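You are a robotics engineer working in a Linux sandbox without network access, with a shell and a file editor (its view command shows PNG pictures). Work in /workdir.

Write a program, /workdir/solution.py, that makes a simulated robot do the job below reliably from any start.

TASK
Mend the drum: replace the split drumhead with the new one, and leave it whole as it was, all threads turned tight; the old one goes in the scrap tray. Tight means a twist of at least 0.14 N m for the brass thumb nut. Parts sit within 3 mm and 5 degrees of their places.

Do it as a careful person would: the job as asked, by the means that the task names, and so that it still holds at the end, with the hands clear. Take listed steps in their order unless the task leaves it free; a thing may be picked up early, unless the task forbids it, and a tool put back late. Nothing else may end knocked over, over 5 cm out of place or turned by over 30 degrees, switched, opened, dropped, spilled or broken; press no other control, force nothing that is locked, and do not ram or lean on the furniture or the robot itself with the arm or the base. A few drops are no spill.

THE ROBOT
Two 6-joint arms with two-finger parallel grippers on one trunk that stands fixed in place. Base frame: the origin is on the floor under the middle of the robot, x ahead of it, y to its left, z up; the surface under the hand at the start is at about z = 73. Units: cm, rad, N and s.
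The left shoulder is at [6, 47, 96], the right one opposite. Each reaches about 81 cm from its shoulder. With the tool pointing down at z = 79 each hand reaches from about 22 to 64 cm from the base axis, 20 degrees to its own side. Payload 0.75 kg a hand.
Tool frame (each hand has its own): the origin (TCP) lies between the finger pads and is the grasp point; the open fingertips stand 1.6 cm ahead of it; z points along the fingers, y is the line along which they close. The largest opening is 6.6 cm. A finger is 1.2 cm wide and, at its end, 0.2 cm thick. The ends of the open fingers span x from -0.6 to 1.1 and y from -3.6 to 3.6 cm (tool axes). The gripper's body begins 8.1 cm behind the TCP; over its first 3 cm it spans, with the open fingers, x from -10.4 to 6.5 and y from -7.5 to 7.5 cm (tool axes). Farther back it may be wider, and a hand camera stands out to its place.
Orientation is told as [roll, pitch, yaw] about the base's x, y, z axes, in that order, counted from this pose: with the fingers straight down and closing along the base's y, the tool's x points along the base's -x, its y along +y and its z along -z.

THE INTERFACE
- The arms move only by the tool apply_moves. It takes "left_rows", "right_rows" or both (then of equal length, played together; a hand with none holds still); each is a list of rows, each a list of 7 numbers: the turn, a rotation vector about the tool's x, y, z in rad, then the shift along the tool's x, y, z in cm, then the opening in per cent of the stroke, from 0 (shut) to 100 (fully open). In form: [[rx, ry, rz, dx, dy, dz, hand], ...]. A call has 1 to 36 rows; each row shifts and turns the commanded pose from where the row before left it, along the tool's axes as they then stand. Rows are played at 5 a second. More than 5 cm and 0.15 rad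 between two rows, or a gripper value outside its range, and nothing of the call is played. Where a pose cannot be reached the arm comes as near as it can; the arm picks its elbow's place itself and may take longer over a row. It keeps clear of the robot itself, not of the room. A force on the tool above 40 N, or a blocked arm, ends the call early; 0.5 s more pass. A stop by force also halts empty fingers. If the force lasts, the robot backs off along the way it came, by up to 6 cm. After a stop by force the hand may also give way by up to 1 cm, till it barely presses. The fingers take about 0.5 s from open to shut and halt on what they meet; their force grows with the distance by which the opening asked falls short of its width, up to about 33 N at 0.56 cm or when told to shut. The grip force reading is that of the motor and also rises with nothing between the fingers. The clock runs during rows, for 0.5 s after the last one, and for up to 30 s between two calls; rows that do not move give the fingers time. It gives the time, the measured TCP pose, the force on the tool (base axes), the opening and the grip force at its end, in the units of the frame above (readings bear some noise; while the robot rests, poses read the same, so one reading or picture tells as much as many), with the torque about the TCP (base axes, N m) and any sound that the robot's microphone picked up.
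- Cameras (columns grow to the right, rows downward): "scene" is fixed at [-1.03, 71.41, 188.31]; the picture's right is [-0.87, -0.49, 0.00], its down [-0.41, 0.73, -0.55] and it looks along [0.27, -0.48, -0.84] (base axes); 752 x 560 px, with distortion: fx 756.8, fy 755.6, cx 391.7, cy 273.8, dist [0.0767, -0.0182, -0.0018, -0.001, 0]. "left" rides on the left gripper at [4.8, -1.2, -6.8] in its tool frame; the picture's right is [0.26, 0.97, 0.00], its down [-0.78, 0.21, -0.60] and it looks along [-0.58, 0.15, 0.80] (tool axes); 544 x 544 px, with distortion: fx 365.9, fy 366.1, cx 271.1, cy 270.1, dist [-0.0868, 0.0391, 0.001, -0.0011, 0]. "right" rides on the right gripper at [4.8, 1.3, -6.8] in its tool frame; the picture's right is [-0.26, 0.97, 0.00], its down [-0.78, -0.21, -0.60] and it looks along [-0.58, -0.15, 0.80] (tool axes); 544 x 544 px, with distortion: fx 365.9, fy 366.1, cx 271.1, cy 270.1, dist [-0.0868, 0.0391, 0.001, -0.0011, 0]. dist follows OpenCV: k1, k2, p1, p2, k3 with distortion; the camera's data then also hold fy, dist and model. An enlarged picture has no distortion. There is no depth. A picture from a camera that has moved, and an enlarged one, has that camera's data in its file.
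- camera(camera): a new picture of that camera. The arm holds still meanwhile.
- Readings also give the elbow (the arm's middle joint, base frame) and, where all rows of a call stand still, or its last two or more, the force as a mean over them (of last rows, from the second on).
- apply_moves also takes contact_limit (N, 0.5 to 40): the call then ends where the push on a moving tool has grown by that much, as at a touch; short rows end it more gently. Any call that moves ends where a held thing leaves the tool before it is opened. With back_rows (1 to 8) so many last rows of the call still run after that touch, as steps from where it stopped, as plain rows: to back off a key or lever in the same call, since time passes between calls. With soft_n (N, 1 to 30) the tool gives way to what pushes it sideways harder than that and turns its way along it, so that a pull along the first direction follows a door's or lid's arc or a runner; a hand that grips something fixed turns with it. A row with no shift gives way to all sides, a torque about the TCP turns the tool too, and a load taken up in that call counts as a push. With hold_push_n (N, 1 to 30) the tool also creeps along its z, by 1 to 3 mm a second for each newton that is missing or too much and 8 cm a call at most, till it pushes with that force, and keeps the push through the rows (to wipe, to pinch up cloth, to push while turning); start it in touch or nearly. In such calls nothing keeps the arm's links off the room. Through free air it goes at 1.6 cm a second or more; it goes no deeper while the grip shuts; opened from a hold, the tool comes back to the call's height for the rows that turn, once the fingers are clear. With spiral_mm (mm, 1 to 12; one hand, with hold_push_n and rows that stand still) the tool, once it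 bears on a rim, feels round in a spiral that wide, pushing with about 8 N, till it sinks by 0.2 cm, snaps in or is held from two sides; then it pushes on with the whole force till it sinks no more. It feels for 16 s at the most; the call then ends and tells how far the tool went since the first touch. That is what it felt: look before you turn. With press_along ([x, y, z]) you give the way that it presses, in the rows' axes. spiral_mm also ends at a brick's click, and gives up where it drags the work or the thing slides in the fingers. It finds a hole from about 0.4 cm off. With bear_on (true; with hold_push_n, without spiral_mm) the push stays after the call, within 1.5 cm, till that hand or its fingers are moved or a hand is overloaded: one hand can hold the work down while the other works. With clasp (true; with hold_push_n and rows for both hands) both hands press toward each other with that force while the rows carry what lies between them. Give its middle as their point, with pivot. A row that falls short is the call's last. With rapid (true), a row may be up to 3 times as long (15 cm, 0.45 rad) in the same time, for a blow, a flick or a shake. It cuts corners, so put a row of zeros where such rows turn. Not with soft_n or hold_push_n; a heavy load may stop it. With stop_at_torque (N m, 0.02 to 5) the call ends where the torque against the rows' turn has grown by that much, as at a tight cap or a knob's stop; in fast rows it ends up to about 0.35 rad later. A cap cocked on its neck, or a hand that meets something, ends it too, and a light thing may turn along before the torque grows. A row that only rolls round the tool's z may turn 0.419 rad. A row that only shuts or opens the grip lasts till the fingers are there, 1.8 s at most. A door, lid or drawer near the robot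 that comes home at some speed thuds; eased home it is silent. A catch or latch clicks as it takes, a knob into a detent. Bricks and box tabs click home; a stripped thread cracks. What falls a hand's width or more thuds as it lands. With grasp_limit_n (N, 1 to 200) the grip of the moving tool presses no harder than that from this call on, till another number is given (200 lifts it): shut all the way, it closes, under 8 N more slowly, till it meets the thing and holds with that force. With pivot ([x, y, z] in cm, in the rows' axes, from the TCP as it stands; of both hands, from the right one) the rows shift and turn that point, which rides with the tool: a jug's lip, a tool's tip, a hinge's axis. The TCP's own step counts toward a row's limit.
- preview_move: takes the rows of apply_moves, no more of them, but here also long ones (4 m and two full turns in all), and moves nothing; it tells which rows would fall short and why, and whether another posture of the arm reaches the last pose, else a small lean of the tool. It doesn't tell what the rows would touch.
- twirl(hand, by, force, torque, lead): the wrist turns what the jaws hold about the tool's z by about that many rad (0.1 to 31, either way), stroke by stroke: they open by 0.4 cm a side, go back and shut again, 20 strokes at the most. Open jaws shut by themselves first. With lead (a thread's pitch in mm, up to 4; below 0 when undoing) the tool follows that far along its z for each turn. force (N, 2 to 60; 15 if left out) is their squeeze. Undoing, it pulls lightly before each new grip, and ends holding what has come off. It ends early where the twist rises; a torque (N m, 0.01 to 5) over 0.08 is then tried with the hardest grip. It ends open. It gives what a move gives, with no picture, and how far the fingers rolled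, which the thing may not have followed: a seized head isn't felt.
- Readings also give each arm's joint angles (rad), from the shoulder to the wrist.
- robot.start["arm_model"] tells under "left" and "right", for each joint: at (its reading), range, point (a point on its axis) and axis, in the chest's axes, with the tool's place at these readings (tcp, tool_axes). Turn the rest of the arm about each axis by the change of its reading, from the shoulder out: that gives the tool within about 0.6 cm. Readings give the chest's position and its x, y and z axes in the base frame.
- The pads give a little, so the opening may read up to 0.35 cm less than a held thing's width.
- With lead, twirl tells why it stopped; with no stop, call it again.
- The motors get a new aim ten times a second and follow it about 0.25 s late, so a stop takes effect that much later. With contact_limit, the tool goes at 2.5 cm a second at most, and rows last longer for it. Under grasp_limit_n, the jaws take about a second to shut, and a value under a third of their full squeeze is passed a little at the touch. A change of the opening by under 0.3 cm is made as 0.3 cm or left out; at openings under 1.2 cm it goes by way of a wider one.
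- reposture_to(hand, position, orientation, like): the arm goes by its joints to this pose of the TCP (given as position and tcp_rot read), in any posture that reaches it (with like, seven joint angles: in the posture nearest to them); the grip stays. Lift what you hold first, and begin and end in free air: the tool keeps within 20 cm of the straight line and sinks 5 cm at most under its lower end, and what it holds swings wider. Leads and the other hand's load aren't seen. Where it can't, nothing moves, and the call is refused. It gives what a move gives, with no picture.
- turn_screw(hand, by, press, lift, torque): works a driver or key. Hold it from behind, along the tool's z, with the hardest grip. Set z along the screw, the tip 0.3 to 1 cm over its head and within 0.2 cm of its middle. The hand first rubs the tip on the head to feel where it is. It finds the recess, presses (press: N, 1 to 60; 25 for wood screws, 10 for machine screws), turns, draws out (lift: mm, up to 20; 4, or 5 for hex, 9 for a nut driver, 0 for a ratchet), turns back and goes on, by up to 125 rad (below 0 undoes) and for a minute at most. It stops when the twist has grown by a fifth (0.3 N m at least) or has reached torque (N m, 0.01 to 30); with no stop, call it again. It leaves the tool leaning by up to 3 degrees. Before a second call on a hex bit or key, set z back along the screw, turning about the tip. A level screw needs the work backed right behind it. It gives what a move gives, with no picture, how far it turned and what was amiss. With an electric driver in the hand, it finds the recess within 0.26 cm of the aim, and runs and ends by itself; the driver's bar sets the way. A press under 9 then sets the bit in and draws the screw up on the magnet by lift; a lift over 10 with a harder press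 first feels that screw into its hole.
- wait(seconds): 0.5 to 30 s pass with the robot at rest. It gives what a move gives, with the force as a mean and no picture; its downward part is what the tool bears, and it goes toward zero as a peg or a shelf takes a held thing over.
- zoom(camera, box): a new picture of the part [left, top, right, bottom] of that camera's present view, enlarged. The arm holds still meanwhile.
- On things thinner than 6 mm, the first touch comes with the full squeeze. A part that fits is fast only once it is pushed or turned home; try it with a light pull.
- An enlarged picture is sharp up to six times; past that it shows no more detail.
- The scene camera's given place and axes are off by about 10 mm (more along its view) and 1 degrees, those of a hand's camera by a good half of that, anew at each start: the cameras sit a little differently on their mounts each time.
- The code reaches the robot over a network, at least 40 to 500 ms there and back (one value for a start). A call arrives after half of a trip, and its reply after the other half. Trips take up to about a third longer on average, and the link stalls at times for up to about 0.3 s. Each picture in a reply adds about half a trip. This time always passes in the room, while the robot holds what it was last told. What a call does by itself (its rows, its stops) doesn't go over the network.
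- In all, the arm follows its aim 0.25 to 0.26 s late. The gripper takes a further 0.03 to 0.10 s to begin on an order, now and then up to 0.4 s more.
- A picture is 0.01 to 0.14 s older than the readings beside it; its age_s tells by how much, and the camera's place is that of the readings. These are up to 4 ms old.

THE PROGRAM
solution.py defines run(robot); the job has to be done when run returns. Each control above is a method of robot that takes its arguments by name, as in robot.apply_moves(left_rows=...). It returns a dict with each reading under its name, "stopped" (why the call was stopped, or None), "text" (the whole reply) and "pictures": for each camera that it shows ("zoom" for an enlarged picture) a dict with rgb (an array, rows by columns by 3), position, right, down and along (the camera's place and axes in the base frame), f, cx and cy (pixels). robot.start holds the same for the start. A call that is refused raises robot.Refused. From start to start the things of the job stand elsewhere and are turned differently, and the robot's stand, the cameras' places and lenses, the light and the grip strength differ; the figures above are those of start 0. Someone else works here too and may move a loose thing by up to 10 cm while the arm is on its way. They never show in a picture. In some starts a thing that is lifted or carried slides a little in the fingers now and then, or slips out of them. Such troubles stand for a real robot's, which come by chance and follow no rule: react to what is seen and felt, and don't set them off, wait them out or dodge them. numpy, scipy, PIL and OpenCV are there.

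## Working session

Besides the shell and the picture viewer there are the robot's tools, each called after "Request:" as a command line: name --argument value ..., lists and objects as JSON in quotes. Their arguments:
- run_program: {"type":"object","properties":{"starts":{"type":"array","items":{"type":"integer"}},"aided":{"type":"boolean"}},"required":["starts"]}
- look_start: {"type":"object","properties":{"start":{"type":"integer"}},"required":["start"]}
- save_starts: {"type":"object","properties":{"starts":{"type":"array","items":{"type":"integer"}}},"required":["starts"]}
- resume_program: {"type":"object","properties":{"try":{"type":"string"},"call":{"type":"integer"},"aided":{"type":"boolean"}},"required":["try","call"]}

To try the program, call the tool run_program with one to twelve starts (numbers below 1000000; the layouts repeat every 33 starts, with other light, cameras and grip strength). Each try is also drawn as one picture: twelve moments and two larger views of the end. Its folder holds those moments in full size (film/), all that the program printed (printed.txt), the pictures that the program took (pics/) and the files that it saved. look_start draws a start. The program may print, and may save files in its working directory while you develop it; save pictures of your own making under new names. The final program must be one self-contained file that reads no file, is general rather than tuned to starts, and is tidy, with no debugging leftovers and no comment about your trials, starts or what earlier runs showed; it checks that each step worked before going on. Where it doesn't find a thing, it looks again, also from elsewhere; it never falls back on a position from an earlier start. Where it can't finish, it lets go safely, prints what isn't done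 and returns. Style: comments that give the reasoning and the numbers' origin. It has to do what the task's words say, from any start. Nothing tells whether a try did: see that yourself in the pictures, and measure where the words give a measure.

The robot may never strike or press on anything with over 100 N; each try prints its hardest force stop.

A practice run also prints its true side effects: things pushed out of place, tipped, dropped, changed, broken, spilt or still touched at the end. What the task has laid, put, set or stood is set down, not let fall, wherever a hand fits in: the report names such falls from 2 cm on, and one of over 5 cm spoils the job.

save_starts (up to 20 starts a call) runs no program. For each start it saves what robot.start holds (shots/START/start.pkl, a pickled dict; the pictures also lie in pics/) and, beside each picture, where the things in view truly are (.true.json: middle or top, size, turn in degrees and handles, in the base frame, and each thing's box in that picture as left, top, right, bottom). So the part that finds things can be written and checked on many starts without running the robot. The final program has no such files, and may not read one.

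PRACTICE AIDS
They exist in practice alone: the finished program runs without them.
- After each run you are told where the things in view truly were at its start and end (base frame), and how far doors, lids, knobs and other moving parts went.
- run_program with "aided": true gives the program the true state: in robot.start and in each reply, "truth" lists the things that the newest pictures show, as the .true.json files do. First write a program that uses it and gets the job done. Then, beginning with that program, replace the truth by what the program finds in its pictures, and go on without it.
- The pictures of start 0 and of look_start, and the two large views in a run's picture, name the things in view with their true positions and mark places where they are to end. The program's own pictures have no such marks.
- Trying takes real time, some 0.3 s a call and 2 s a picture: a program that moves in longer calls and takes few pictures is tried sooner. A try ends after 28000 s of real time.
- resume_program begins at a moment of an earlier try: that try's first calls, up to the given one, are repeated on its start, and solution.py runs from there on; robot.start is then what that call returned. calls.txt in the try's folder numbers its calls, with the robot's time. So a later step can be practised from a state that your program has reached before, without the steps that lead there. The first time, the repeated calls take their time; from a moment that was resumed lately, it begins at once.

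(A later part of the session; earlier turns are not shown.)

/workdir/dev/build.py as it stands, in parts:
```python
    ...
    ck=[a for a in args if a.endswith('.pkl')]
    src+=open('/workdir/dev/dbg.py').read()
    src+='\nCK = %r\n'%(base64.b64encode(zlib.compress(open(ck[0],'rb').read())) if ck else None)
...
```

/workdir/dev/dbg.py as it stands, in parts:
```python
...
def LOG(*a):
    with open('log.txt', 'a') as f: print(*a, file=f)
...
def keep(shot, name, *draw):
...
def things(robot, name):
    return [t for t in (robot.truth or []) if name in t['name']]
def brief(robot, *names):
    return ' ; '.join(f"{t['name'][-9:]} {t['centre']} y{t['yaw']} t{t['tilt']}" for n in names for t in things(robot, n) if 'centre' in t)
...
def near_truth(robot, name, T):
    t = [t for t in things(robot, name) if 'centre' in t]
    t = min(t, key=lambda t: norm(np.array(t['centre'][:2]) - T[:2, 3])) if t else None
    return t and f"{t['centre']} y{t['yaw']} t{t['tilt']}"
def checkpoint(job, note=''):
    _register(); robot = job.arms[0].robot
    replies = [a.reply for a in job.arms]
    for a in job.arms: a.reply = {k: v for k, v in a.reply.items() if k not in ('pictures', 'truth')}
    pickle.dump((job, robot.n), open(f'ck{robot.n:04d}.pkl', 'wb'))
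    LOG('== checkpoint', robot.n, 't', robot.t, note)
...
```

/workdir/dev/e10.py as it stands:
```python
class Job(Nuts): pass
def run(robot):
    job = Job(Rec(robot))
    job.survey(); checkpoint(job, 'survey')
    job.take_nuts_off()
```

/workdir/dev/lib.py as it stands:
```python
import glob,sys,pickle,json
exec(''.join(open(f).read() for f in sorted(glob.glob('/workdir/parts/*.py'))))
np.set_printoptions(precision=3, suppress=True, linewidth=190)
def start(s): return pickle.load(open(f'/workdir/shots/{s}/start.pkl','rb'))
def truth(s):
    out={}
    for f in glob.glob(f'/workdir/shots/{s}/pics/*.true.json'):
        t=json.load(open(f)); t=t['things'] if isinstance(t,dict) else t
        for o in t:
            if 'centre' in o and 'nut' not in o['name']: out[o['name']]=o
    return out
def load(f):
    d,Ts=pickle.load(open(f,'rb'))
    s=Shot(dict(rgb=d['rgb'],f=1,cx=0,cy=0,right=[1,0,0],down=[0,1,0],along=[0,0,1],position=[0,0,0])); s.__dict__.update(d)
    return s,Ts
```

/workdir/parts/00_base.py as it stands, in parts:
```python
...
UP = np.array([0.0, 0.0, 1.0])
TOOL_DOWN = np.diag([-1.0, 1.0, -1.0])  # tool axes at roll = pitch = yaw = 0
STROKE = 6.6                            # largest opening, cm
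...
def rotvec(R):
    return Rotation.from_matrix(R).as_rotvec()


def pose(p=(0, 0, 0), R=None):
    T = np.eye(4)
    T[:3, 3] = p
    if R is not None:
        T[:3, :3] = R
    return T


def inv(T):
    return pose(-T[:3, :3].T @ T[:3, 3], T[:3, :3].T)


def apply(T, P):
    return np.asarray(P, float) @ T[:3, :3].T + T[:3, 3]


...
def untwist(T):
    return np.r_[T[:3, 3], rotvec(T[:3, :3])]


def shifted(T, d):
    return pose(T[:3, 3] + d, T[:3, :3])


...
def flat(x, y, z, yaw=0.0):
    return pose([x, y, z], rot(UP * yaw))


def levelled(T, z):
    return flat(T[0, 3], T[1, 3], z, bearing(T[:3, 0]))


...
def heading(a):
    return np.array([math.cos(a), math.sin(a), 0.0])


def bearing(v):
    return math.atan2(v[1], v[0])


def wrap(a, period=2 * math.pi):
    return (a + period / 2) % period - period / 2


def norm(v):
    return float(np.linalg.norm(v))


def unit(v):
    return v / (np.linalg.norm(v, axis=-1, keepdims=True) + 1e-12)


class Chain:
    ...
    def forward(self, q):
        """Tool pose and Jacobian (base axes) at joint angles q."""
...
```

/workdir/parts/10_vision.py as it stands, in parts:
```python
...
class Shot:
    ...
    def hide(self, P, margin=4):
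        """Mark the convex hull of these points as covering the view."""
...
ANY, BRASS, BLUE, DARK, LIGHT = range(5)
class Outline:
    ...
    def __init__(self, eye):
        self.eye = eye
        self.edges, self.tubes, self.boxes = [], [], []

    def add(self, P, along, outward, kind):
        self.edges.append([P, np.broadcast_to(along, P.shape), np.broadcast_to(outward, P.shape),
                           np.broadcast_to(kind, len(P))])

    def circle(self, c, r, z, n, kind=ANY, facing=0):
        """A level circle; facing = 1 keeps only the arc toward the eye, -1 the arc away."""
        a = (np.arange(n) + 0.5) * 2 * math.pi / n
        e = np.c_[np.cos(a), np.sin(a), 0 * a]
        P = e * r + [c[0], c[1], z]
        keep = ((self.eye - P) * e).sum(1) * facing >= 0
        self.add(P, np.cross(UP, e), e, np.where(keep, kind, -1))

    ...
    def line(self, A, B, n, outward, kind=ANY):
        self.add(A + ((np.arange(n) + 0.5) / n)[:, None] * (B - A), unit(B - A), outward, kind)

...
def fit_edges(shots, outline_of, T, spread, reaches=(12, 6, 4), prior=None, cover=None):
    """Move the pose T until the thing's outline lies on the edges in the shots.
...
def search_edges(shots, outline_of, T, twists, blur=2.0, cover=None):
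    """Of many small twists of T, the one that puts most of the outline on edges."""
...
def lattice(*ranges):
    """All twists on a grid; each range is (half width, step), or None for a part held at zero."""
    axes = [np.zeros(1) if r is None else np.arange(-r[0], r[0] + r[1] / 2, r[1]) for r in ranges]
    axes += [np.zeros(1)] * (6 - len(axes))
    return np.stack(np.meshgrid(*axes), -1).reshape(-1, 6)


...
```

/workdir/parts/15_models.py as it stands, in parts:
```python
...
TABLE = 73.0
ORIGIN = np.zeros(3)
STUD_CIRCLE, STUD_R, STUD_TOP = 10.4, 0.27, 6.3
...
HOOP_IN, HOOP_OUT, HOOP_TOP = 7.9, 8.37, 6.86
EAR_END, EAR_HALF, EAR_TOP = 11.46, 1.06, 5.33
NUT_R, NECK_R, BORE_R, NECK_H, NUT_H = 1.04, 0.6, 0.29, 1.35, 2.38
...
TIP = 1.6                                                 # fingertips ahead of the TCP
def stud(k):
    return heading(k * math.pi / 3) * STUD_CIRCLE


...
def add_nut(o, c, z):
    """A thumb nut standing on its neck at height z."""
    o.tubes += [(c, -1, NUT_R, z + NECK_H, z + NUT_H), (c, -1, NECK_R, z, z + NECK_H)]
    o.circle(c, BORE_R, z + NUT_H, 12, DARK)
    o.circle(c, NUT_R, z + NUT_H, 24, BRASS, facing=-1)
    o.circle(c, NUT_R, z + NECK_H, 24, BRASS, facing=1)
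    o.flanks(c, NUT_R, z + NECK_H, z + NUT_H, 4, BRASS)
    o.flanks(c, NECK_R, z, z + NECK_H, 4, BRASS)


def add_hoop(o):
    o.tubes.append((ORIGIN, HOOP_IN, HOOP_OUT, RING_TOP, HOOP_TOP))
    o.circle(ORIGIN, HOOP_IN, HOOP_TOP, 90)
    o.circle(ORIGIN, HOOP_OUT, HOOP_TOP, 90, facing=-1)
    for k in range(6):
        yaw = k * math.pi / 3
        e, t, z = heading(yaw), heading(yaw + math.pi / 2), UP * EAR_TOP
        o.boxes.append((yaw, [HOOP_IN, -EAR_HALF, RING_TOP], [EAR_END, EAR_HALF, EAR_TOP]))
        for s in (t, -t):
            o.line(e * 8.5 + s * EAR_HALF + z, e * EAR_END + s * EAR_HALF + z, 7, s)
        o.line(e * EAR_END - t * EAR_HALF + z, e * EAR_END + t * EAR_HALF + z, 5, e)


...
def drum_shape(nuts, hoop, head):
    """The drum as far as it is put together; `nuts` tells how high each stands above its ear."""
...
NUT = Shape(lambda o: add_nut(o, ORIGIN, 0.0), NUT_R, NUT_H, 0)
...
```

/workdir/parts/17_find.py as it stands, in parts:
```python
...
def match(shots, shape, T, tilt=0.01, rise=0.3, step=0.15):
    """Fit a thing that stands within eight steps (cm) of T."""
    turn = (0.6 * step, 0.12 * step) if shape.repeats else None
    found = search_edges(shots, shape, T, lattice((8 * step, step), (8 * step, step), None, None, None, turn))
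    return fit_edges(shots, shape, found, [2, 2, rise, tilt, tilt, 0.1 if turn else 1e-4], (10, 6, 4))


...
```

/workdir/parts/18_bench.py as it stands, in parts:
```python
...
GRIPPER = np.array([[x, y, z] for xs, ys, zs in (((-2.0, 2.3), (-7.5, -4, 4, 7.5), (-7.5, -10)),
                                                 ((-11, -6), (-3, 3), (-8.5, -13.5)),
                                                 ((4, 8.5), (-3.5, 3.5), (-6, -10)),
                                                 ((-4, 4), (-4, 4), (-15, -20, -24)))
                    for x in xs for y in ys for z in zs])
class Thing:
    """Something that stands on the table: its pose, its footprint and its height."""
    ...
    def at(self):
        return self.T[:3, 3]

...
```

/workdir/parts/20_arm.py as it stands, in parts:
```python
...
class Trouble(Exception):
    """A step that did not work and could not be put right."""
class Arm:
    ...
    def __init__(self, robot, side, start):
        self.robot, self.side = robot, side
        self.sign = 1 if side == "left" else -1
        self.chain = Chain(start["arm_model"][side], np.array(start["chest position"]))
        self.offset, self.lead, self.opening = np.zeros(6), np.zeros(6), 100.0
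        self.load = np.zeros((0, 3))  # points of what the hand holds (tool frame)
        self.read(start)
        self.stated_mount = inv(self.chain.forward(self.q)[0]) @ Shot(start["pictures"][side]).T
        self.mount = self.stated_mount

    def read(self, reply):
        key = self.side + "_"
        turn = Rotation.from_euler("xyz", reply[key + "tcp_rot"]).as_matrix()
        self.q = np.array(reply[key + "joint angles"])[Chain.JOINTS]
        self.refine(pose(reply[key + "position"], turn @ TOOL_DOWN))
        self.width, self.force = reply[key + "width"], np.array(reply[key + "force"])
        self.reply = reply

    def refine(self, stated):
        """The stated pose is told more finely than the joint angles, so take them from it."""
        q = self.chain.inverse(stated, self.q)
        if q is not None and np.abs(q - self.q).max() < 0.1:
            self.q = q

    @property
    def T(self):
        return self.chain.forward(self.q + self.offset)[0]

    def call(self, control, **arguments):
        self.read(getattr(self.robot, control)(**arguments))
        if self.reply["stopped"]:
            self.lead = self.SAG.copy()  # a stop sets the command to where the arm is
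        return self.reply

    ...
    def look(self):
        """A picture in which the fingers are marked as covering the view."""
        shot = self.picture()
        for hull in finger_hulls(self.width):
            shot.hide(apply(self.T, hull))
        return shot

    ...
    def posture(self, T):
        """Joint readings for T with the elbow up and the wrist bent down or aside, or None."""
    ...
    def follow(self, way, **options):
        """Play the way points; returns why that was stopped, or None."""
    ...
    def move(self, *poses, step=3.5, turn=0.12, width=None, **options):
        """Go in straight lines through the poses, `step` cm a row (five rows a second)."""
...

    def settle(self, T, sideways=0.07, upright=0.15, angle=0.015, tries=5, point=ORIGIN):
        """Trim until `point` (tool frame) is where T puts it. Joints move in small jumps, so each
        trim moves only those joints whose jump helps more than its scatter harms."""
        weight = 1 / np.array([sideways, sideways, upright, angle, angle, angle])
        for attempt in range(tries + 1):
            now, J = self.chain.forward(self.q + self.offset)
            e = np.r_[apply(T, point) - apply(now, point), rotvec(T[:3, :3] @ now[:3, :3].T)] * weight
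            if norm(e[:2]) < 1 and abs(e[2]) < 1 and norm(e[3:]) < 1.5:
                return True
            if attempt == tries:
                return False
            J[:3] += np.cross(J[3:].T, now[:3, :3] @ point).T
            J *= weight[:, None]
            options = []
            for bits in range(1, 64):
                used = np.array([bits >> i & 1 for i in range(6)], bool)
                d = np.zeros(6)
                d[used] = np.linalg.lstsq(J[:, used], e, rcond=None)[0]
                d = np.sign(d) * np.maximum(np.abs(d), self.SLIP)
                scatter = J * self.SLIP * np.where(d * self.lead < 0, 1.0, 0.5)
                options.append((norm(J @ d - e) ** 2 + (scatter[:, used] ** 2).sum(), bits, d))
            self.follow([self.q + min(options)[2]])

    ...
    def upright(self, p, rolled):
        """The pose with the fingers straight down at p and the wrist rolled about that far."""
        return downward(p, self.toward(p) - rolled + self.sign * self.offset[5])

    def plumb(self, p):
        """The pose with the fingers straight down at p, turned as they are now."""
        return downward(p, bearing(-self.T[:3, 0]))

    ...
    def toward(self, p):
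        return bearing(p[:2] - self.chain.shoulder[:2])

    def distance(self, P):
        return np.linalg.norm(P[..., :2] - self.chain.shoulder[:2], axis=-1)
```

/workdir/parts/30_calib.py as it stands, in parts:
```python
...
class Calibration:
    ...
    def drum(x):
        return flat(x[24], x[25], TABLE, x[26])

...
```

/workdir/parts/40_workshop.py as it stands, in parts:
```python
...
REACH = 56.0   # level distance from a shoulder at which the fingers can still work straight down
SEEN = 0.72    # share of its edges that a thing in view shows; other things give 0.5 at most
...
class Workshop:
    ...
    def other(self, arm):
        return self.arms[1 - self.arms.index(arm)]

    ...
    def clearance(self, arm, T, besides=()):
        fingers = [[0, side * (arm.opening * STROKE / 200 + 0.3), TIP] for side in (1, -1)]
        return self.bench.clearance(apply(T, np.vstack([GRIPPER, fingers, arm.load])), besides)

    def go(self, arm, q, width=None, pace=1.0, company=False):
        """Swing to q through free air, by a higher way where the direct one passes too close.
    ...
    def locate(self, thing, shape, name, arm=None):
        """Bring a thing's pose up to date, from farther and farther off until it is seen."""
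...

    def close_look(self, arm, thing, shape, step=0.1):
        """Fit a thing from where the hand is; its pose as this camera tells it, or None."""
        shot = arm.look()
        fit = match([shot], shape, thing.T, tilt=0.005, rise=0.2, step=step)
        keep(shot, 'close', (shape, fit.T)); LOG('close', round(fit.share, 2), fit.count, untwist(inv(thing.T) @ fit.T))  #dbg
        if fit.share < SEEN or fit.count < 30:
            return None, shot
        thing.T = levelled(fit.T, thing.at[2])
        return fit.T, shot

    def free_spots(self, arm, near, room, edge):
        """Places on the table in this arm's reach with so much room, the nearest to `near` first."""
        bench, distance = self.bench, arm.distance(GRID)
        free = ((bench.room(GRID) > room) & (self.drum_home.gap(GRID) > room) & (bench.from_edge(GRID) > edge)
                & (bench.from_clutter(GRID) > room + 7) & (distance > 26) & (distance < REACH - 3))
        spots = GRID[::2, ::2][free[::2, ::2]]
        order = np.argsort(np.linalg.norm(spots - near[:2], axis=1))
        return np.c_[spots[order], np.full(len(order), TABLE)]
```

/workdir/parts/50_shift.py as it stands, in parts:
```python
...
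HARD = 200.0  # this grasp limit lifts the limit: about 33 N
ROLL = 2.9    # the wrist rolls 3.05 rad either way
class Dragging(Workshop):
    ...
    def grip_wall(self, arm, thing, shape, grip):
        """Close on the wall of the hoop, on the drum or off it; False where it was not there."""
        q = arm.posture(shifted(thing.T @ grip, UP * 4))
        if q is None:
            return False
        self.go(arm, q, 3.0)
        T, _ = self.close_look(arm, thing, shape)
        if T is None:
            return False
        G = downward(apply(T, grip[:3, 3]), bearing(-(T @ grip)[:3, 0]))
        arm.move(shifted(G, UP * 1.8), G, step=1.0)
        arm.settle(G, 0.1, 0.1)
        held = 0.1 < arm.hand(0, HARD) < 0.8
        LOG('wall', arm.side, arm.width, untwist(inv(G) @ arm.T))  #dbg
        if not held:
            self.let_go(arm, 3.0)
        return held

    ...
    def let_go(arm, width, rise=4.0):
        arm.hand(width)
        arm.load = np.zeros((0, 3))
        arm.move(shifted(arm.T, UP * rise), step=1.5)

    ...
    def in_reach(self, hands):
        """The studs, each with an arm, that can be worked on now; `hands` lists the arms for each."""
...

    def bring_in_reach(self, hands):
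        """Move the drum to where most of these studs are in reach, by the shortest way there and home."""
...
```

View /workdir/dev/m0.png

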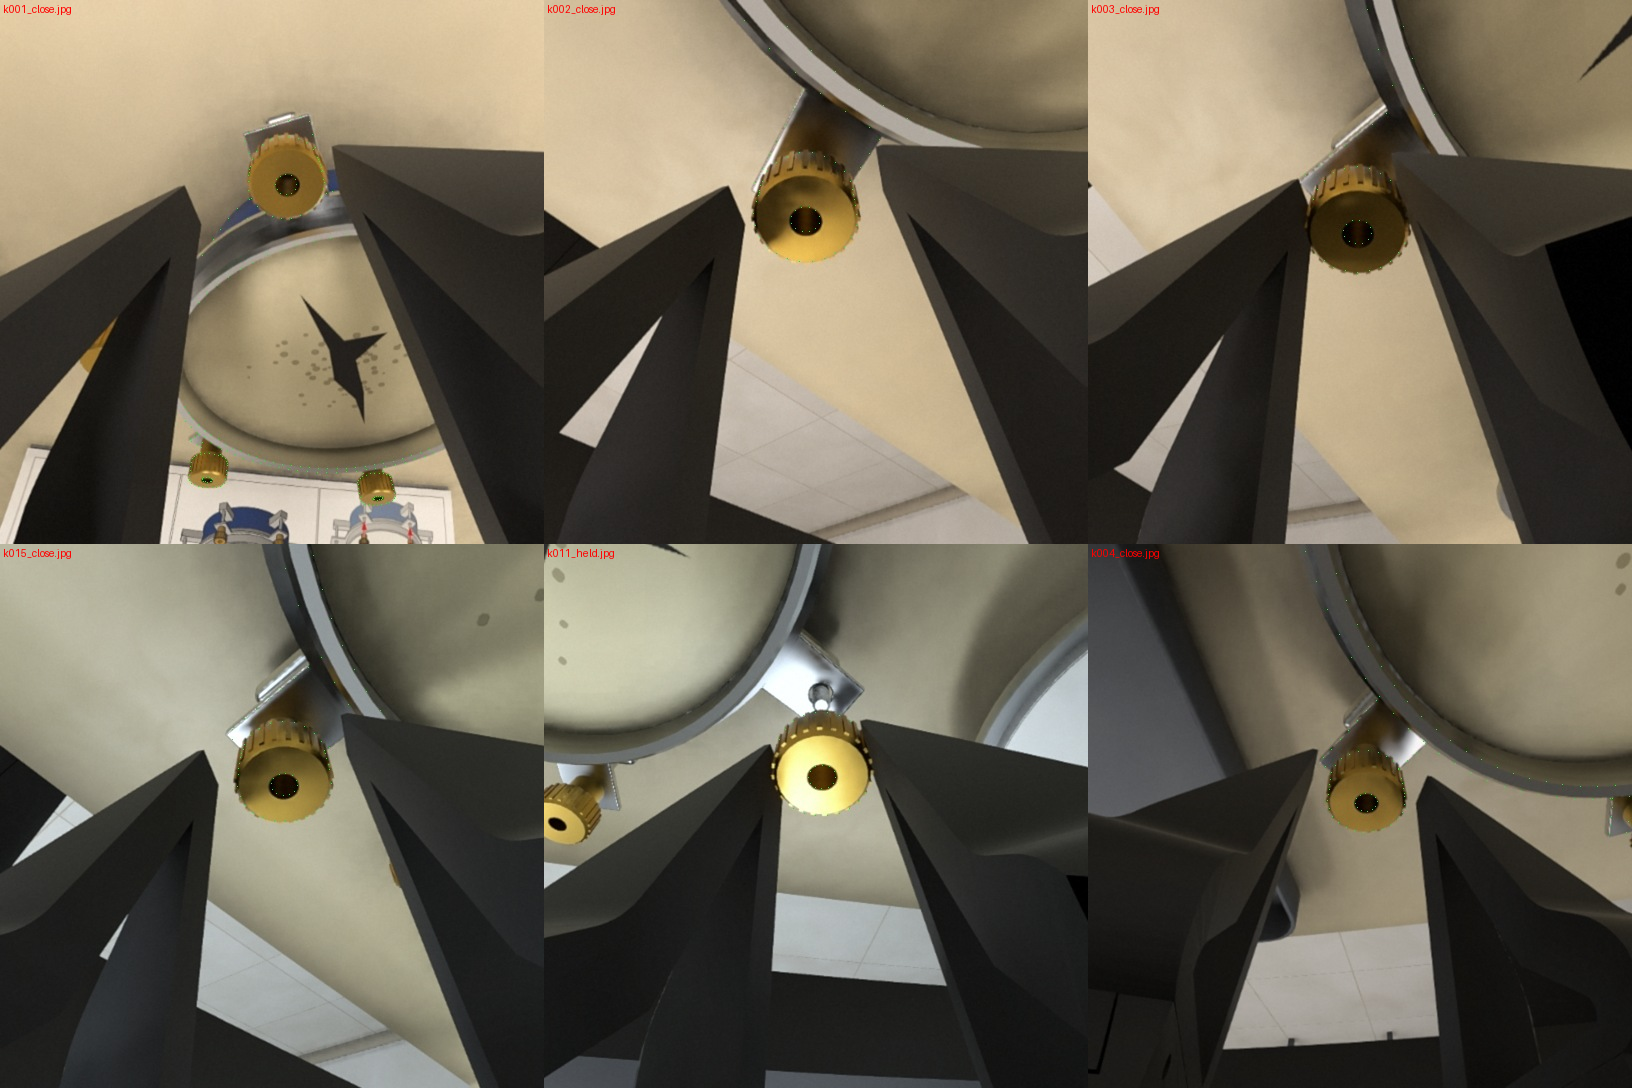

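```bash
cd /workdir; python3 - <<'E'
s=open('parts/10_vision.py').read()
s=s.replace('''        self.edges, self.tubes, self.boxes = [], [], []
''','''        self.edges, self.tubes, self.boxes = [], [], []
        self.detail = 2 if 0 < eye[2] < 23 else 1  # from close by, edges are longer in the picture
''')
s=s.replace('''        a = (np.arange(n) + 0.5) * 2 * math.pi / n
''','''        a = (np.arange(n * self.detail) + 0.5) * 2 * math.pi / (n * self.detail)
''')
s=s.replace('''        self.add(A + ((np.arange(n) + 0.5) / n)[:, None] * (B - A), unit(B - A), outward, kind)''','''        t = (np.arange(n * self.detail) + 0.5) / (n * self.detail)
        self.add(A + t[:, None] * (B - A), unit(B - A), outward, kind)''')
open('parts/10_vision.py','w').write(s)
s=open('parts/15_models.py').read()
s=s.replace('''    o.circle(ORIGIN, HOOP_OUT, HOOP_TOP, 90, facing=-1)
''','''    o.circle(ORIGIN, HOOP_OUT, HOOP_TOP, 90, facing=-1 if o.detail == 1 else 0)
''')
s=s.replace('''    o.circle(c, NUT_R, z + NECK_H, 24, BRASS, facing=1)
''','''    o.circle(c, NUT_R, z + NECK_H, 24, BRASS if o.detail == 1 else ANY, facing=1)
''')
open('parts/15_models.py','w').write(s)
E
cat > dev/t11.py <<'E'
exec(open('/workdir/dev/lib.py').read())
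for f,nuts in [('019_start11/k001',{}),('019_start11/k002',{}),('019_start11/k003',{}),('019_start3/k002',{}),('019_start3/k003',{}),('019_start3/k007',{4:.39}),('019_start3/k015',{4:None}),('019_start24/k003',{}),('019_start24/k004',{2:.09}),('019_start24/k005',{2:.18})]:
    sh,Ts=load(glob.glob(f'runs/{f}*.pkl')[0]); n={k:0 for k in range(6)}; n.update(nuts); n={k:v for k,v in n.items() if v is not None}
    out=[]
    for d in([0,0,0],[.25,-.2,0],[-.2,.3,.1]):
        fit=match([sh],drum_shape(n,True,True),shifted(levelled(Ts[0],73),d),.005,.2,.06)
        k=min(n,key=lambda k:norm(apply(fit.T,stud(k))-sh.T[:3,3]))
        out.append(f"{fit.share:.2f} {fit.count} {apply(fit.T,stud(k)+UP*6)-apply(Ts[0],stud(k)+UP*6)}")
    print(f,*out)
E
python3 dev/t11.py
```

```text
019_start11/k001 0.88 505 [-0.066  0.008  0.104] 0.88 505 [-0.062  0.008  0.098] 0.88 505 [-0.072  0.011  0.116]
019_start11/k002 0.76 138 [0.005 0.011 0.031] 0.80 138 [0.003 0.013 0.032] 0.77 138 [0.006 0.014 0.036]
019_start11/k003 0.76 102 [0.01  0.005 0.003] 0.76 101 [0.011 0.006 0.005] 0.78 99 [0.013 0.048 0.064]
019_start3/k002 0.86 173 [0.017 0.01  0.039] 0.85 173 [0.019 0.01  0.042] 0.86 173 [0.021 0.012 0.045]
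019_start3/k003 0.87 150 [ 0.012 -0.015 -0.026] 0.86 150 [ 0.015 -0.018 -0.028] 0.85 150 [ 0.011 -0.013 -0.023]
019_start3/k007 0.88 178 [ 0.001 -0.003 -0.017] 0.88 178 [ 0.001 -0.003 -0.016] 0.87 178 [ 0.003 -0.001 -0.012]
019_start3/k015 0.79 136 [0.023 0.066 0.104] 0.79 136 [0.021 0.065 0.1  ] 0.79 136 [0.025 0.069 0.108]
019_start24/k003 0.86 121 [ 0.014 -0.032  0.005] 0.85 121 [ 0.014 -0.032  0.005] 0.85 121 [ 0.019 -0.029  0.014]
019_start24/k004 0.83 207 [ 0.013 -0.001  0.014] 0.83 207 [ 0.013 -0.001  0.013] 0.84 206 [0.017 0.005 0.027]
019_start24/k005 0.46 213 [ 0.064 -0.154 -0.01 ] 0.47 210 [ 0.303  0.065 -0.041] 0.29 195 [-0.102  0.222  0.144]
```

```bash
cd /workdir; python3 - <<'E'
s=open('parts/20_arm.py').read()
a=s.index('    def settle'); b=s.index('    @property\n    def rolled')
s=s[:a]+'''    def settle(self, T, within=(0.1, 0.1, 0.15), angle=0.02, tries=6, point=ORIGIN):
        """Trim until `point` (tool frame) is where T puts it, within so much along each of the
        tool's axes. Joints move in small jumps, so each trim moves only those joints whose jump
        helps more than its scatter harms."""
        weight = np.kron(np.eye(2), T[:3, :3].T) / np.r_[within, angle, angle, 2 * angle][:, None]
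        for attempt in range(tries + 1):
            now, J = self.chain.forward(self.q + self.offset)
            e = weight @ np.r_[apply(T, point) - apply(now, point), rotvec(T[:3, :3] @ now[:3, :3].T)]
            if np.abs(e).max() < 1 or attempt == tries:
                LOG('   settled', attempt, e)  #dbg
                return np.abs(e).max() < 1
            J[:3] += np.cross(J[3:].T, now[:3, :3] @ point).T
            J = weight @ J
            options = []
            for bits in range(1, 64):
                used = np.array([bits >> i & 1 for i in range(6)], bool)
                d = np.zeros(6)
                d[used] = np.linalg.lstsq(J[:, used], e, rcond=None)[0]
                d = np.sign(d) * np.maximum(np.abs(d), self.SLIP)
                scatter = J * self.SLIP * np.where(d * self.lead < 0, 1.0, 0.5)
                options.append((norm(J @ d - e) ** 2 + (scatter[:, used] ** 2).sum(), bits, d))
            q0, l0 = self.q, self.lead  #dbg
            self.follow([self.q + min(options)[2]])
            TRIM(self.side, l0, min(options)[2], self.q - q0)  #dbg

    def wrist(self, rows, **options):
        """Play rows that leave the arm's other joints alone; if those get pushed, their lead changes."""
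        before = self.q
        stopped = self.call("apply_moves", **{self.side + "_rows": rows}, **options)["stopped"]
        if not stopped:
            self.lead[:5] = np.clip(self.lead + before - self.q, -self.BAND, self.BAND)[:5]
        return stopped

    def hand(self, width, force=None):
        self.opening = 100 * width / STROKE
        self.wrist([[0.0] * 6 + [self.opening]], **({} if force is None else {"grasp_limit_n": force}))
        return self.width

    def roll(self, angle, pace=0.41, **options):
        """Turn the wrist alone, `pace` rad a row; returns why that was stopped, or None."""
        n = max(math.ceil(abs(angle) / pace), 1)
        return self.wrist([[0.0, 0.0, float(angle) / n, 0.0, 0.0, 0.0, self.opening]] * n, **options)

'''+s[b:]
open('parts/20_arm.py','w').write(s)
s=open('parts/40_workshop.py').read()
a=s.index('    def close_look'); b=s.index('    def free_spots')
s=s[:a]+'''    def close_look(self, shot, thing, shape, step=0.1):
        """Fit a thing in a picture from close by; its pose as this camera tells it, or None."""
        fit = match([shot], shape, thing.T, tilt=0.005, rise=0.12, step=step)
        keep(shot, 'close', (shape, fit.T)); LOG('close', round(fit.share, 2), fit.count, untwist(inv(thing.T) @ fit.T))  #dbg
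        if fit.share < SEEN - 0.1 or fit.count < 30:  # reflections take more edges at this range
            return None
        thing.T = levelled(fit.T, thing.at[2])
        return fit.T

'''+s[b:]
open('parts/40_workshop.py','w').write(s)
s=open('parts/50_shift.py').read()
s=s.replace("T, _ = self.close_look(arm, thing, shape)","T = self.close_look(arm.look(), thing, shape)")
s=s.replace("arm.settle(G, 0.1, 0.1)","arm.settle(G, (0.3, 0.2, 0.12))")
open('parts/50_shift.py','w').write(s)
s=open('dev/dbg.py').read()
s+='''def TRIM(side, *a):
    with open('trim.txt', 'a') as f: print(side, *np.round(np.concatenate(a) * 1000, 2), file=f)
'''
open('dev/dbg.py','w').write(s)
E
cat > parts/60_nuts.py <<'E'


# ---------------------------------------------------------------- the thumb nuts

PITCH = 0.1      # cm a turn, measured
THREAD = 0.6     # a nut is free once it has risen this far
OVER_EAR = 1.45  # fingertips over the ear while they turn a nut: about level with the hoop's rim
NUT_OPEN = 3.1   # clears the nut's head by half a centimetre
NUT_GRIP = pose([0, 0, TIP + OVER_EAR - THREAD], TOOL_DOWN)  # a loose nut's foot in the tool's frame
NUT_CORNERS = np.array([heading(a) * 1.15 + UP * z for a in np.arange(8) * math.pi / 4 for z in (0, NUT_H)])


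def holds_nut(arm):
    return 1.85 < arm.width < 2.3


class Nuts(Dragging):

    def __init__(self, robot):
        super().__init__(robot)
        self.parked = {}  # stud: the arm that took its nut off, and the nut on the table

    def see_ear(self, arm, k, shot, step=0.1):
        """The pose of the ear's top at stud k as this hand's camera tells it, or None."""
        shot.hide(apply(arm.T, arm.load))
        T = self.close_look(shot, self.drum, self.drum_shape, step)
        return None if T is None else T @ pose(stud(k) + UP * EAR_TOP)

    def over_stud(self, arm, k, rolled):
        """Take the hand over stud k, check the drum with the camera facing it, and roll the wrist.
        Returns the ear's pose, or None where the stud is out of reach."""
        for _ in range(3):
            p = apply(self.drum.T, stud(k) + UP * (EAR_TOP + 5 + TIP))
            if arm.distance(p) > REACH + 1:
                return None
            facing = np.clip(wrap(arm.toward(p) - bearing(self.drum.at - p)), -ROLL, ROLL)
            self.go(arm, arm.posture(arm.upright(p, facing)), None if len(arm.load) else NUT_OPEN)
            ear = self.see_ear(arm, k, arm.look())
            if ear is not None:
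                arm.roll(rolled - arm.rolled)
                return ear
            self.locate(self.drum, self.drum_shape, "drum", self.other(arm) if len(arm.load) else arm)
        raise Trouble("a stud is not to be seen from close by")

    def turning_pose(self, arm, k, ear):
        """The pads taper, and at their tips they reach only 1 mm to the far side of the roll axis.
        So the lower the nut, the more it is taken toward the pads' middle; the drum then just
        rides along in a small circle."""
        aside = max(0.0, 0.22 - 0.36 * self.nuts[k])
        return arm.plumb(ear[:3, 3] + UP * (OVER_EAR + TIP)) @ pose([-aside, 0, 0])

    def straddle(self, arm, k, rolled):
        """Bring the open fingers down about the nut on stud k; False where it is out of reach."""
        ear = self.over_stud(arm, k, rolled)
        if ear is None:
            return False
        G = self.turning_pose(arm, k, ear)
        arm.move(shifted(G, UP * 1.8), step=1.5)
        arm.settle(shifted(G, UP * 1.8), (0.25, 0.25, 0.5), tries=3)
        arm.move(G, step=0.6)
        return True

    def gauge_nut(self, arm, k):
        """From beside the nut, measure how high it stands on its stud. Returns the ear's pose, or
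        None where the drum or the nut is not as expected."""
        shot = arm.look()
        ear = self.see_ear(arm, k, shot, 0.06)
        if ear is None:
            return None
        nut = search_edges([shot], NUT, ear @ pose(UP * self.nuts[k]), lattice(None, None, (0.5, 0.02)))
        fit = fit_edges([shot], NUT, nut, [0.01, 0.01, 0.3, 0.002, 0.002, 1e-4], (6, 4))
        LOG('   nut', k, round(fit.share, 2), fit.count, 'lift', round((inv(ear) @ fit.T)[2, 3], 3), 'in tool', (inv(arm.T) @ fit.T)[:3, 3], near_truth(arm.robot, 'nut', fit.T), brief(arm.robot, 'shell')[9:])  #dbg
        if fit.share < 0.55:
            return None
        self.nuts[k] = (inv(ear) @ fit.T)[2, 3]
        return ear

    def pinch_nut(self, arm, k, force):
        """With the open fingers about the nut: centre them on it and shut them."""
        ear = self.gauge_nut(arm, k)
        if ear is None:
            return False
        arm.settle(self.turning_pose(arm, k, ear), (0.12, 0.25, 0.17))
        arm.hand(0, force)
        return holds_nut(arm)

    @staticmethod
    def wind_back(arm, rolled):
        arm.hand(NUT_OPEN)
        arm.roll(rolled - arm.rolled)

    def held_nut(self, arm, shot):
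        """The pose of the nut's foot in the tool's frame, or None where the hand is empty."""
        if not holds_nut(arm):
            return None
        nut = arm.T @ NUT_GRIP
        found = search_edges([shot], NUT, nut, lattice((0.6, 0.04), (0.08, 0.04), (0.6, 0.04)))
        fit = fit_edges([shot], NUT, found, [0.5, 0.1, 0.5, 0.01, 0.1, 1e-4], (10, 6, 4))
        keep(shot, 'held', (NUT, fit.T)); LOG('held', round(fit.share, 2), fit.count, untwist(inv(nut) @ fit.T))  #dbg
        grip = inv(arm.T) @ (fit.T if fit.share > 0.6 else nut)
        arm.load = apply(grip, NUT_CORNERS)
        return grip

    def unscrew(self, arm, k):
        """Turn the nut off its stud and lift it."""
        for stroke in range(12):
            if not self.pinch_nut(arm, k, HARD if stroke == 0 else 15):
                return False
            if stroke == 0:
                before = self.drum.T
                arm.roll(-0.4, pace=0.08)
                LOG('   break', arm.reply[arm.side + '_moment'])  #dbg
                self.locate_spin(arm, k, before)
            arm.roll(-ROLL - arm.rolled)
            LOG('stroke', stroke, arm.width, arm.reply['time_s'])  #dbg
            if not holds_nut(arm):
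                return False
            self.nuts[k] += PITCH * ROLL / math.pi
            if self.nuts[k] > THREAD + 0.02:
                low = arm.T
                arm.move(shifted(low, UP * 2.5), step=0.5)
                del self.nuts[k]
                shot = arm.look()
                self.held_nut(arm, shot)
                if self.see_ear(arm, k, shot) is not None:  # the drum has stayed on the table
                    return True
                self.nuts[k], arm.load = THREAD, NOTHING
                arm.move(low, step=0.5)
            self.wind_back(arm, ROLL)
        return False

    def locate_spin(self, arm, k, before):
        ear = self.see_ear(arm, k, arm.look())
        LOG('   spin', ear is not None, untwist(inv(before) @ self.drum.T), brief(arm.robot, 'shell'))  #dbg
        if ear is None:
            raise Trouble("spun")

    def stand_nut(self, arm, near):
        """Stand the held nut on a free spot of the table."""
        for spot in self.free_spots(arm, near, 4.2, 4.5):
            for rolled in sorted(np.linspace(-2.4, 2.4, 7), key=lambda r: abs(r - arm.rolled)):
                G = arm.upright(spot + UP * NUT_GRIP[2, 3], rolled)
                if self.bench.clearance(apply(G, GRIPPER)) > 1.5:
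                    self.go(arm, arm.posture(shifted(G, UP * 3)))
                    grip = self.held_nut(arm, arm.look())
                    if grip is None:
                        return None
                    G = flat(*spot, bearing((arm.T @ grip)[:3, 0])) @ inv(grip)
                    arm.move(shifted(G, UP * 0.6), step=1.0)
                    arm.move(shifted(G, -UP * 0.15), step=0.25)
                    arm.settle(shifted(G, -UP * 0.1), (0.6, 0.6, 0.15), 0.05, tries=2)
                    nut = Thing(levelled(arm.T @ grip, TABLE), NUT_R, NUT_H)
                    LOG('stand', spot, (arm.T @ grip)[:3, 3])  #dbg
                    self.let_go(arm, NUT_OPEN)
                    self.close_look(arm.look(), nut, NUT)
                    LOG('stood', nut.at, near_truth(arm.robot, 'nut', nut.T))  #dbg
                    self.bench.things.append(nut)
                    return nut
        raise Trouble("there is no room on the table for a nut")

    def take_nuts_off(self):
        while self.nuts:
            hands = {k: self.arms for k in self.nuts}
            if not self.in_reach(hands):
                self.bring_in_reach(hands)
                checkpoint(self, 'shifted')  #dbg
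            k, arm = self.in_reach(hands)[0]
            LOG('#### nut', k, arm.side)  #dbg
            if self.straddle(arm, k, ROLL):
                if not self.unscrew(arm, k):
                    raise Trouble("unscrew")
                self.parked[k] = arm, self.stand_nut(arm, arm.T[:3, 3])
                checkpoint(self, f'nut {k} off')  #dbg
E
sed -i 's/np.zeros((0, 3))/NOTHING/' parts/20_arm.py parts/50_shift.py; sed -i 's/^ORIGIN = np.zeros(3)/ORIGIN, NOTHING = np.zeros(3), np.zeros((0, 3))/' parts/15_models.py
python3 dev/build.py dev/e10.py
```

```text
(no output)
```

Request:
run_program --starts '[3,11,24]' --aided true

```text
start 3: the program crashed; ended at 465 s after 253 calls; force stops 0; side effects: none; picture: runs/020_start3/film.png
truly, at the start (base frame, cm): blue drum shell middle [44.1, -7.5, 76.2], turned -86.0 degrees; drum hoop middle [44.1, -7.5, 79.0], turned -86.0 degrees; new drumhead middle [37.9, -32.6, 77.5], turned -115.0 degrees; brass thumb nut middle [49.9, -16.1, 79.5], turned -86.0 degrees; brass thumb nut middle [54.4, -6.8, 79.5], turned -86.0 degrees; brass thumb nut middle [48.6, 1.8, 79.5], turned -86.0 degrees; brass thumb nut middle [38.2, 1.1, 79.5], turned -86.0 degrees; brass thumb nut middle [33.7, -8.2, 79.5], turned -86.0 degrees; brass thumb nut middle [39.5, -16.9, 79.5], turned -86.0 degrees; split drumhead middle [44.1, -7.5, 78.0], turned -86.0 degrees; drum scrap top [38.0, 30.3, 73.4], turned -92.0 degrees; scrap tray middle [38.0, 30.3, 74.4], turned -92.0 degrees
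truly, at the end (base frame, cm): blue drum shell middle [40.9, -3.1, 76.2], turned -3.0 degrees; drum hoop middle [40.9, -3.1, 79.0], turned -3.0 degrees; new drumhead middle [37.9, -32.6, 77.5], turned -115.0 degrees; brass thumb nut middle [50.9, -22.5, 74.2], turned 0.0 degrees; brass thumb nut middle [41.4, 7.3, 79.5], turned -3.0 degrees; brass thumb nut middle [32.2, 2.6, 79.5], turned -3.0 degrees; brass thumb nut middle [31.6, -7.8, 79.6], turned -35.0 degrees; brass thumb nut middle [28.9, -11.3, 74.2], turned -64.0 degrees; brass thumb nut middle [33.1, -19.4, 74.2], turned 1.0 degrees; split drumhead middle [40.9, -3.1, 78.0], turned -3.0 degrees; drum scrap top [38.0, 30.3, 73.4], turned -92.0 degrees; round wooden rest middle [37.9, -32.6, 75.5], turned -115.0 degrees; scrap tray middle [38.0, 30.3, 74.4], turned -92.0 degrees; drum leaflet middle [74.8, -10.2, 86.3], turned -83.0 degrees
Traceback (most recent call last):
  File "solution.py", line 1471, in run
    job.take_nuts_off()
    ~~~~~~~~~~~~~~~~~^^
  File "solution.py", line 1403, in take_nuts_off
    raise Trouble("unscrew")
<run_path>.Trouble: unscrew

start 11: the program ran to its end; ended at 831 s after 408 calls; force stops 0; side effects: none; picture: runs/020_start11/film.png
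truly, at the start (base frame, cm): blue drum shell middle [47.5, -3.8, 76.2], turned -132.0 degrees; drum hoop middle [47.5, -3.8, 79.0], turned -132.0 degrees; new drumhead middle [47.0, -32.1, 77.5], turned -92.0 degrees; brass thumb nut middle [45.4, -14.0, 79.5], turned -132.0 degrees; brass thumb nut middle [55.3, -10.8, 79.5], turned -132.0 degrees; brass thumb nut middle [57.4, -0.6, 79.5], turned -132.0 degrees; brass thumb nut middle [49.6, 6.3, 79.5], turned -132.0 degrees; brass thumb nut middle [39.8, 3.1, 79.5], turned -132.0 degrees; brass thumb nut middle [37.6, -7.1, 79.5], turned -132.0 degrees; split drumhead middle [47.5, -3.8, 78.0], turned -132.0 degrees; drum scrap top [55.7, 29.8, 73.4], turned -92.0 degrees
truly, at the end (base frame, cm): blue drum shell middle [44.9, -0.6, 76.2], turned 14.0 degrees; drum hoop middle [44.9, -0.6, 78.9], turned 13.0 degrees; new drumhead middle [47.0, -32.1, 77.5], turned -92.0 degrees; brass thumb nut middle [43.6, -18.9, 74.2], turned -42.0 degrees; brass thumb nut middle [43.1, 14.6, 74.2], turned 7.0 degrees; brass thumb nut middle [32.9, 10.2, 74.2], turned 85.0 degrees; brass thumb nut middle [35.6, -14.7, 74.2], turned 74.0 degrees; brass thumb nut middle [33.0, 4.1, 74.2], turned -41.0 degrees; brass thumb nut middle [32.6, -10.0, 74.2], turned -96.0 degrees; split drumhead middle [44.9, -0.6, 78.0], turned 13.0 degrees; drum scrap top [55.7, 29.8, 73.4], turned -92.0 degrees; scrap tray middle [55.7, 29.8, 74.4], turned -92.0 degrees; drum leaflet middle [79.4, -10.2, 86.3], turned -100.0 degrees

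start 24: the program crashed; ended at 657 s after 323 calls; force stops 0; side effects: none; picture: runs/020_start24/film.png
truly, at the start (base frame, cm): blue drum shell middle [49.4, 8.2, 76.2], turned -81.0 degrees; drum hoop middle [49.4, 8.2, 79.0], turned -81.0 degrees; new drumhead middle [40.4, -23.2, 77.5], turned -124.0 degrees; brass thumb nut middle [55.9, 0.1, 79.5], turned -81.0 degrees; brass thumb nut middle [59.6, 9.8, 79.5], turned -81.0 degrees; brass thumb nut middle [53.1, 17.9, 79.5], turned -81.0 degrees; brass thumb nut middle [42.8, 16.3, 79.5], turned -81.0 degrees; brass thumb nut middle [39.1, 6.7, 79.5], turned -81.0 degrees; brass thumb nut middle [45.6, -1.5, 79.5], turned -81.0 degrees; split drumhead middle [49.4, 8.2, 78.0], turned -81.0 degrees; drum scrap top [40.7, 33.3, 73.4], turned -89.0 degrees; scrap tray middle [40.7, 33.3, 74.4], turned -89.0 degrees
truly, at the end (base frame, cm): blue drum shell middle [47.6, 1.8, 76.2], turned 176.0 degrees; drum hoop middle [47.7, 1.8, 79.0], turned 176.0 degrees; new drumhead middle [40.4, -23.2, 77.5], turned -124.0 degrees; brass thumb nut middle [38.3, -2.8, 79.5], turned 176.0 degrees; brass thumb nut middle [46.9, -8.5, 79.5], turned 176.0 degrees; brass thumb nut middle [32.6, 14.1, 74.1], turned -145.0 degrees; brass thumb nut middle [36.3, 17.5, 74.2], turned 3.0 degrees; brass thumb nut middle [33.3, 5.7, 74.2], turned 38.0 degrees; brass thumb nut middle [39.0, 7.6, 79.5], turned 176.0 degrees; split drumhead middle [47.7, 1.8, 78.0], turned 176.0 degrees; drum scrap top [40.7, 33.3, 73.4], turned -89.0 degrees; scrap tray middle [40.7, 33.3, 74.4], turned -89.0 degrees; drum leaflet middle [81.8, 15.1, 86.3], turned -94.0 degrees
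Traceback (most recent call last):
  File "solution.py", line 1471, in run
    job.take_nuts_off()
    ~~~~~~~~~~~~~~~~~^^
  File "solution.py", line 1397, in take_nuts_off
    self.bring_in_reach(hands)
    ~~~~~~~~~~~~~~~~~~~^^^^^^^
  File "solution.py", line 1232, in bring_in_reach
    self.shift_drum(flat(best[1], best[2], TABLE, best[3]))
    ~~~~~~~~~~~~~~~^^^^^^^^^^^^^^^^^^^^^^^^^^^^^^^^^^^^^^^^
  File "solution.py", line 1206, in shift_drum
    raise Trouble("the drum could not be brought where it was needed")
<run_path>.Trouble: the drum could not be brought where it was needed
```

```bash
cd /workdir; tail -n 12 runs/020_start3/log.txt | cut -c1-200; for s in 3 11 24; do echo ==== $s; grep -E "^(shift|wall|bring|   call|####|   spin|   break)" runs/020_start$s/log.txt | cut -c1-150; done; grep -h "held" runs/020_start11/log.txt | cut -c1-80; grep -h settled runs/020_start*/log.txt | awk '{print $2}' | sort | uniq -c | tr '\n' ';'
```

```text
#### nut 2 right
go right [31.837 -7.917 84.93 ] rise 0 1 1.7
[45] close 0.86 285 [-0.039  0.092  0.093 -0.003  0.001 -0.001]
   settled 0 [ 0.255 -0.126  0.432  0.059 -0.146 -0.063]
[46] close 0.66 149 [ 0.001 -0.006  0.072  0.     0.    -0.008]
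   nut 2 0.69 88 lift 0.058 in tool [0.325 0.067 3.144] [31.6, -7.7, 79.5] y-7.0 t0  [41.2, -3.7, 76.2] y-7.0 t0
   settled 1 [ 0.627 -0.142 -0.4    0.146 -0.053  0.067]
   break [-0.34, 0.2, -0.01]
[47] close 0.68 105 [-0.104 -0.025 -0.027 -0.001 -0.002 -0.014]
   spin True [-0.104 -0.025  0.     0.     0.    -0.014] rum shell [41.1, -3.7, 76.2] y-8.0 t0
stroke 0 2.04 459.0
[48] close 0.6 146 [0.39  0.217 0.128 0.002 0.002 0.062]
==== 3
#### nut 4 right
   break [-0.12, 0.4, -0.14]
   spin True [-0.031 -0.041  0.     0.     0.    -0.004] rum shell [44.0, -7.5, 76.2] y-86.0 t0
#### nut 3 right
   break [0.2, 0.13, -0.26]
   spin True [-0.06  -0.16   0.     0.     0.     0.001] rum shell [44.2, -8.1, 76.2] y-88.0 t0
#### nut 5 right
   break [0.0, 0.3, -0.11]
   spin True [-0.115 -0.     0.     0.     0.     0.01 ] rum shell [44.2, -8.0, 76.2] y-89.0 t0
bring (np.float64(267.2913415468164), np.float64(41.0), np.float64(-4.0), np.float64(1.4342275278976735)) [44.222 -8.506 73.   ] 0.03422752789768904
shift [-3.048  4.607  0.     0.     0.     1.4  ] rum shell [44.0, -8.2, 76.2] y-88.0 t0
wall right 0.28 [-0.317 -0.004  0.131  0.001  0.003  0.019]
shift [-0.083  0.455  0.     0.     0.    -0.001] rum shell [41.2, -3.7, 76.2] y-7.0 t0
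#### nut 2 right
   break [-0.34, 0.2, -0.01]
   spin True [-0.104 -0.025  0.     0.     0.    -0.014] rum shell [41.1, -3.7, 76.2] y-8.0 t0
==== 11
#### nut 3 right
   break [-0.14, 0.17, -0.12]
   spin True [-0.029  0.018  0.     0.     0.    -0.001] rum shell [47.5, -3.8, 76.2] y-132.0 t0
#### nut 4 right
   break [-0.16, 0.09, -0.05]
   spin True [-0.037 -0.008  0.     0.     0.     0.005] rum shell [47.1, -3.4, 76.2] y-126.0 t0
#### nut 2 left
   break [0.35, -0.01, -0.11]
   spin True [ 0.032 -0.014  0.     0.     0.     0.008] rum shell [47.3, -3.4, 76.2] y-126.0 t0
bring (np.float64(257.7270064750371), np.float64(46.0), np.float64(-1.5), np.float64(2.717360798613464)) [47.188 -3.337 73.   ] 0.4673607986134828
shift [-0.27   2.171  0.     0.     0.     2.251] rum shell [46.8, -3.4, 76.2] y-123.0 t0
wall right 0.27 [-0.213  0.067  0.11  -0.001 -0.003  0.016]
shift [-0.086  0.035  0.     0.     0.     0.175] rum shell [45.5, -1.5, 76.2] y-5.0 t0
wall right 0.27 [-0.198  0.023 -0.01  -0.003 -0.003  0.018]
shift [-0.473  0.141  0.     0.     0.    -0.026] rum shell [45.2, -1.2, 76.2] y7.0 t0
#### nut 1 right
   break [-0.17, 0.3, -0.04]
   spin True [-0.049  0.061  0.     0.     0.    -0.008] rum shell [45.2, -1.2, 76.2] y7.0 t0
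#### nut 0 left
   break [0.27, -0.08, -0.23]
   spin True [ 0.135 -0.446  0.     0.     0.     0.065] rum shell [44.9, -0.7, 76.2] y12.0 t0
#### nut 5 left
   break [0.01, 0.06, -0.15]
   spin True [-0.291 -0.033  0.     0.     0.     0.045] rum shell [44.9, -0.7, 76.2] y14.0 t0
==== 24
#### nut 2 left
   break [0.14, 0.13, -0.1]
   spin True [0.053 0.03  0.    0.    0.    0.006] rum shell [49.3, 8.2, 76.2] y-81.0 t0
#### nut 3 left
   break [0.16, -0.21, -0.14]
   spin True [ 0.044  0.009  0.     0.     0.    -0.003] rum shell [49.2, 8.3, 76.2] y-79.0 t0
#### nut 1 left
   break [0.1, -0.12, -0.22]
   spin True [ 0.057 -0.119  0.     0.     0.     0.023] rum shell [48.9, 8.3, 76.2] y-77.0 t0
bring (np.float64(255.14731831548264), np.float64(47.5), np.float64(1.0), np.float64(-1.7609143306581128)) [49.891  7.509 73.   ] 0.189085669341891
shift [-3.595 -5.934  0.    -0.    -0.    -1.95 ] rum shell [49.0, 8.2, 76.2] y-78.0 t0
wall left 0.3 [-0.034 -0.199  0.149  0.019 -0.002  0.02 ]
shift [ 0.731 -3.49   0.     0.     0.    -0.675] rum shell [49.4, 3.9, 76.2] y-151.0 t0
wall left 0.27 [-0.147 -0.119  0.15  -0.    -0.002  0.026]
shift [ 0.952 -1.656  0.     0.     0.    -0.199] rum shell [48.3, 2.6, 76.2] y-179.0 t0
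wall left 0.26 [-0.252  0.162 -0.033 -0.003 -0.002  0.022]
shift [ 0.632 -1.741  0.     0.     0.    -0.196] rum shell [48.3, 2.3, 76.2] y-179.0 t0
wall left 0.27 [-0.153  0.065 -0.025  0.007 -0.002  0.023]
shift [ 0.749 -1.527  0.     0.     0.    -0.192] rum shell [48.1, 2.4, 76.2] y-179.0 t0
wall left 0.27 [-0.315  0.137 -0.005  0.006  0.002  0.02 ]
shift [ 0.461 -1.444  0.     0.     0.    -0.188] rum shell [48.0, 2.2, 76.2] y-179.0 t0
wall left 0.24 [-0.351 -0.022 -0.059  0.002  0.006  0.017]
shift [ 0.619 -1.387  0.     0.     0.    -0.189] rum shell [48.0, 2.3, 76.2] y-179.0 t0
wall left 0.24 [-0.243  0.266  0.148 -0.01   0.     0.029]
shift [ 0.321 -1.423  0.     0.     0.    -0.19 ] rum shell [48.0, 2.0, 76.2] y-179.0 t0
wall left 0.26 [-0.24   0.169 -0.027 -0.001 -0.004  0.025]
shift [ 0.263 -1.363  0.     0.     0.    -0.174] rum shell [48.0, 1.9, 76.2] y-180.0 t0
wall left 0.29 [-0.225  0.123 -0.226 -0.005 -0.005  0.007]
[10] held 0.71 55 [-0.193  0.039  0.414 -0.002 -0.025  0.   ]
[12] held 0.69 55 [-0.238  0.005  0.151 -0.     0.04  -0.   ]
[23] held 0.68 56 [-0.038  0.009  0.064 -0.002  0.016 -0.   ]
[25] held 0.7 57 [-0.005  0.003 -0.05  -0.     0.019  0.   ]
[36] held 0.69 45 [-0.164 -0.048  0.226 -0.002  0.046 -0.   ]
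[38] held 0.62 45 [-0.116 -0.037  0.147 -0.001  0.039  0.   ]
[54] held 0.69 55 [-0.043  0.01   0.21  -0.002 -0.062 -0.   ]
[57] held 0.61 59 [-0.026  0.01   0.277 -0.003  0.023 -0.   ]
[59] held 0.63 59 [-0.01  -0.     0.202 -0.002  0.027  0.   ]
[70] held 0.66 47 [-0.102 -0.041  0.005 -0.003  0.019  0.   ]
[72] held 0.68 47 [-0.122 -0.032 -0.026  0.     0.043 -0.   ]
[83] held 0.67 46 [-0.177 -0.051  0.05  -0.002  0.032  0.   ]
[85] held 0.68 47 [-0.245 -0.064  0.053  0.     0.081  0.   ]
     59 0;     28 1;     23 2;      7 3;      4 4;      1 5;      1 6;
```

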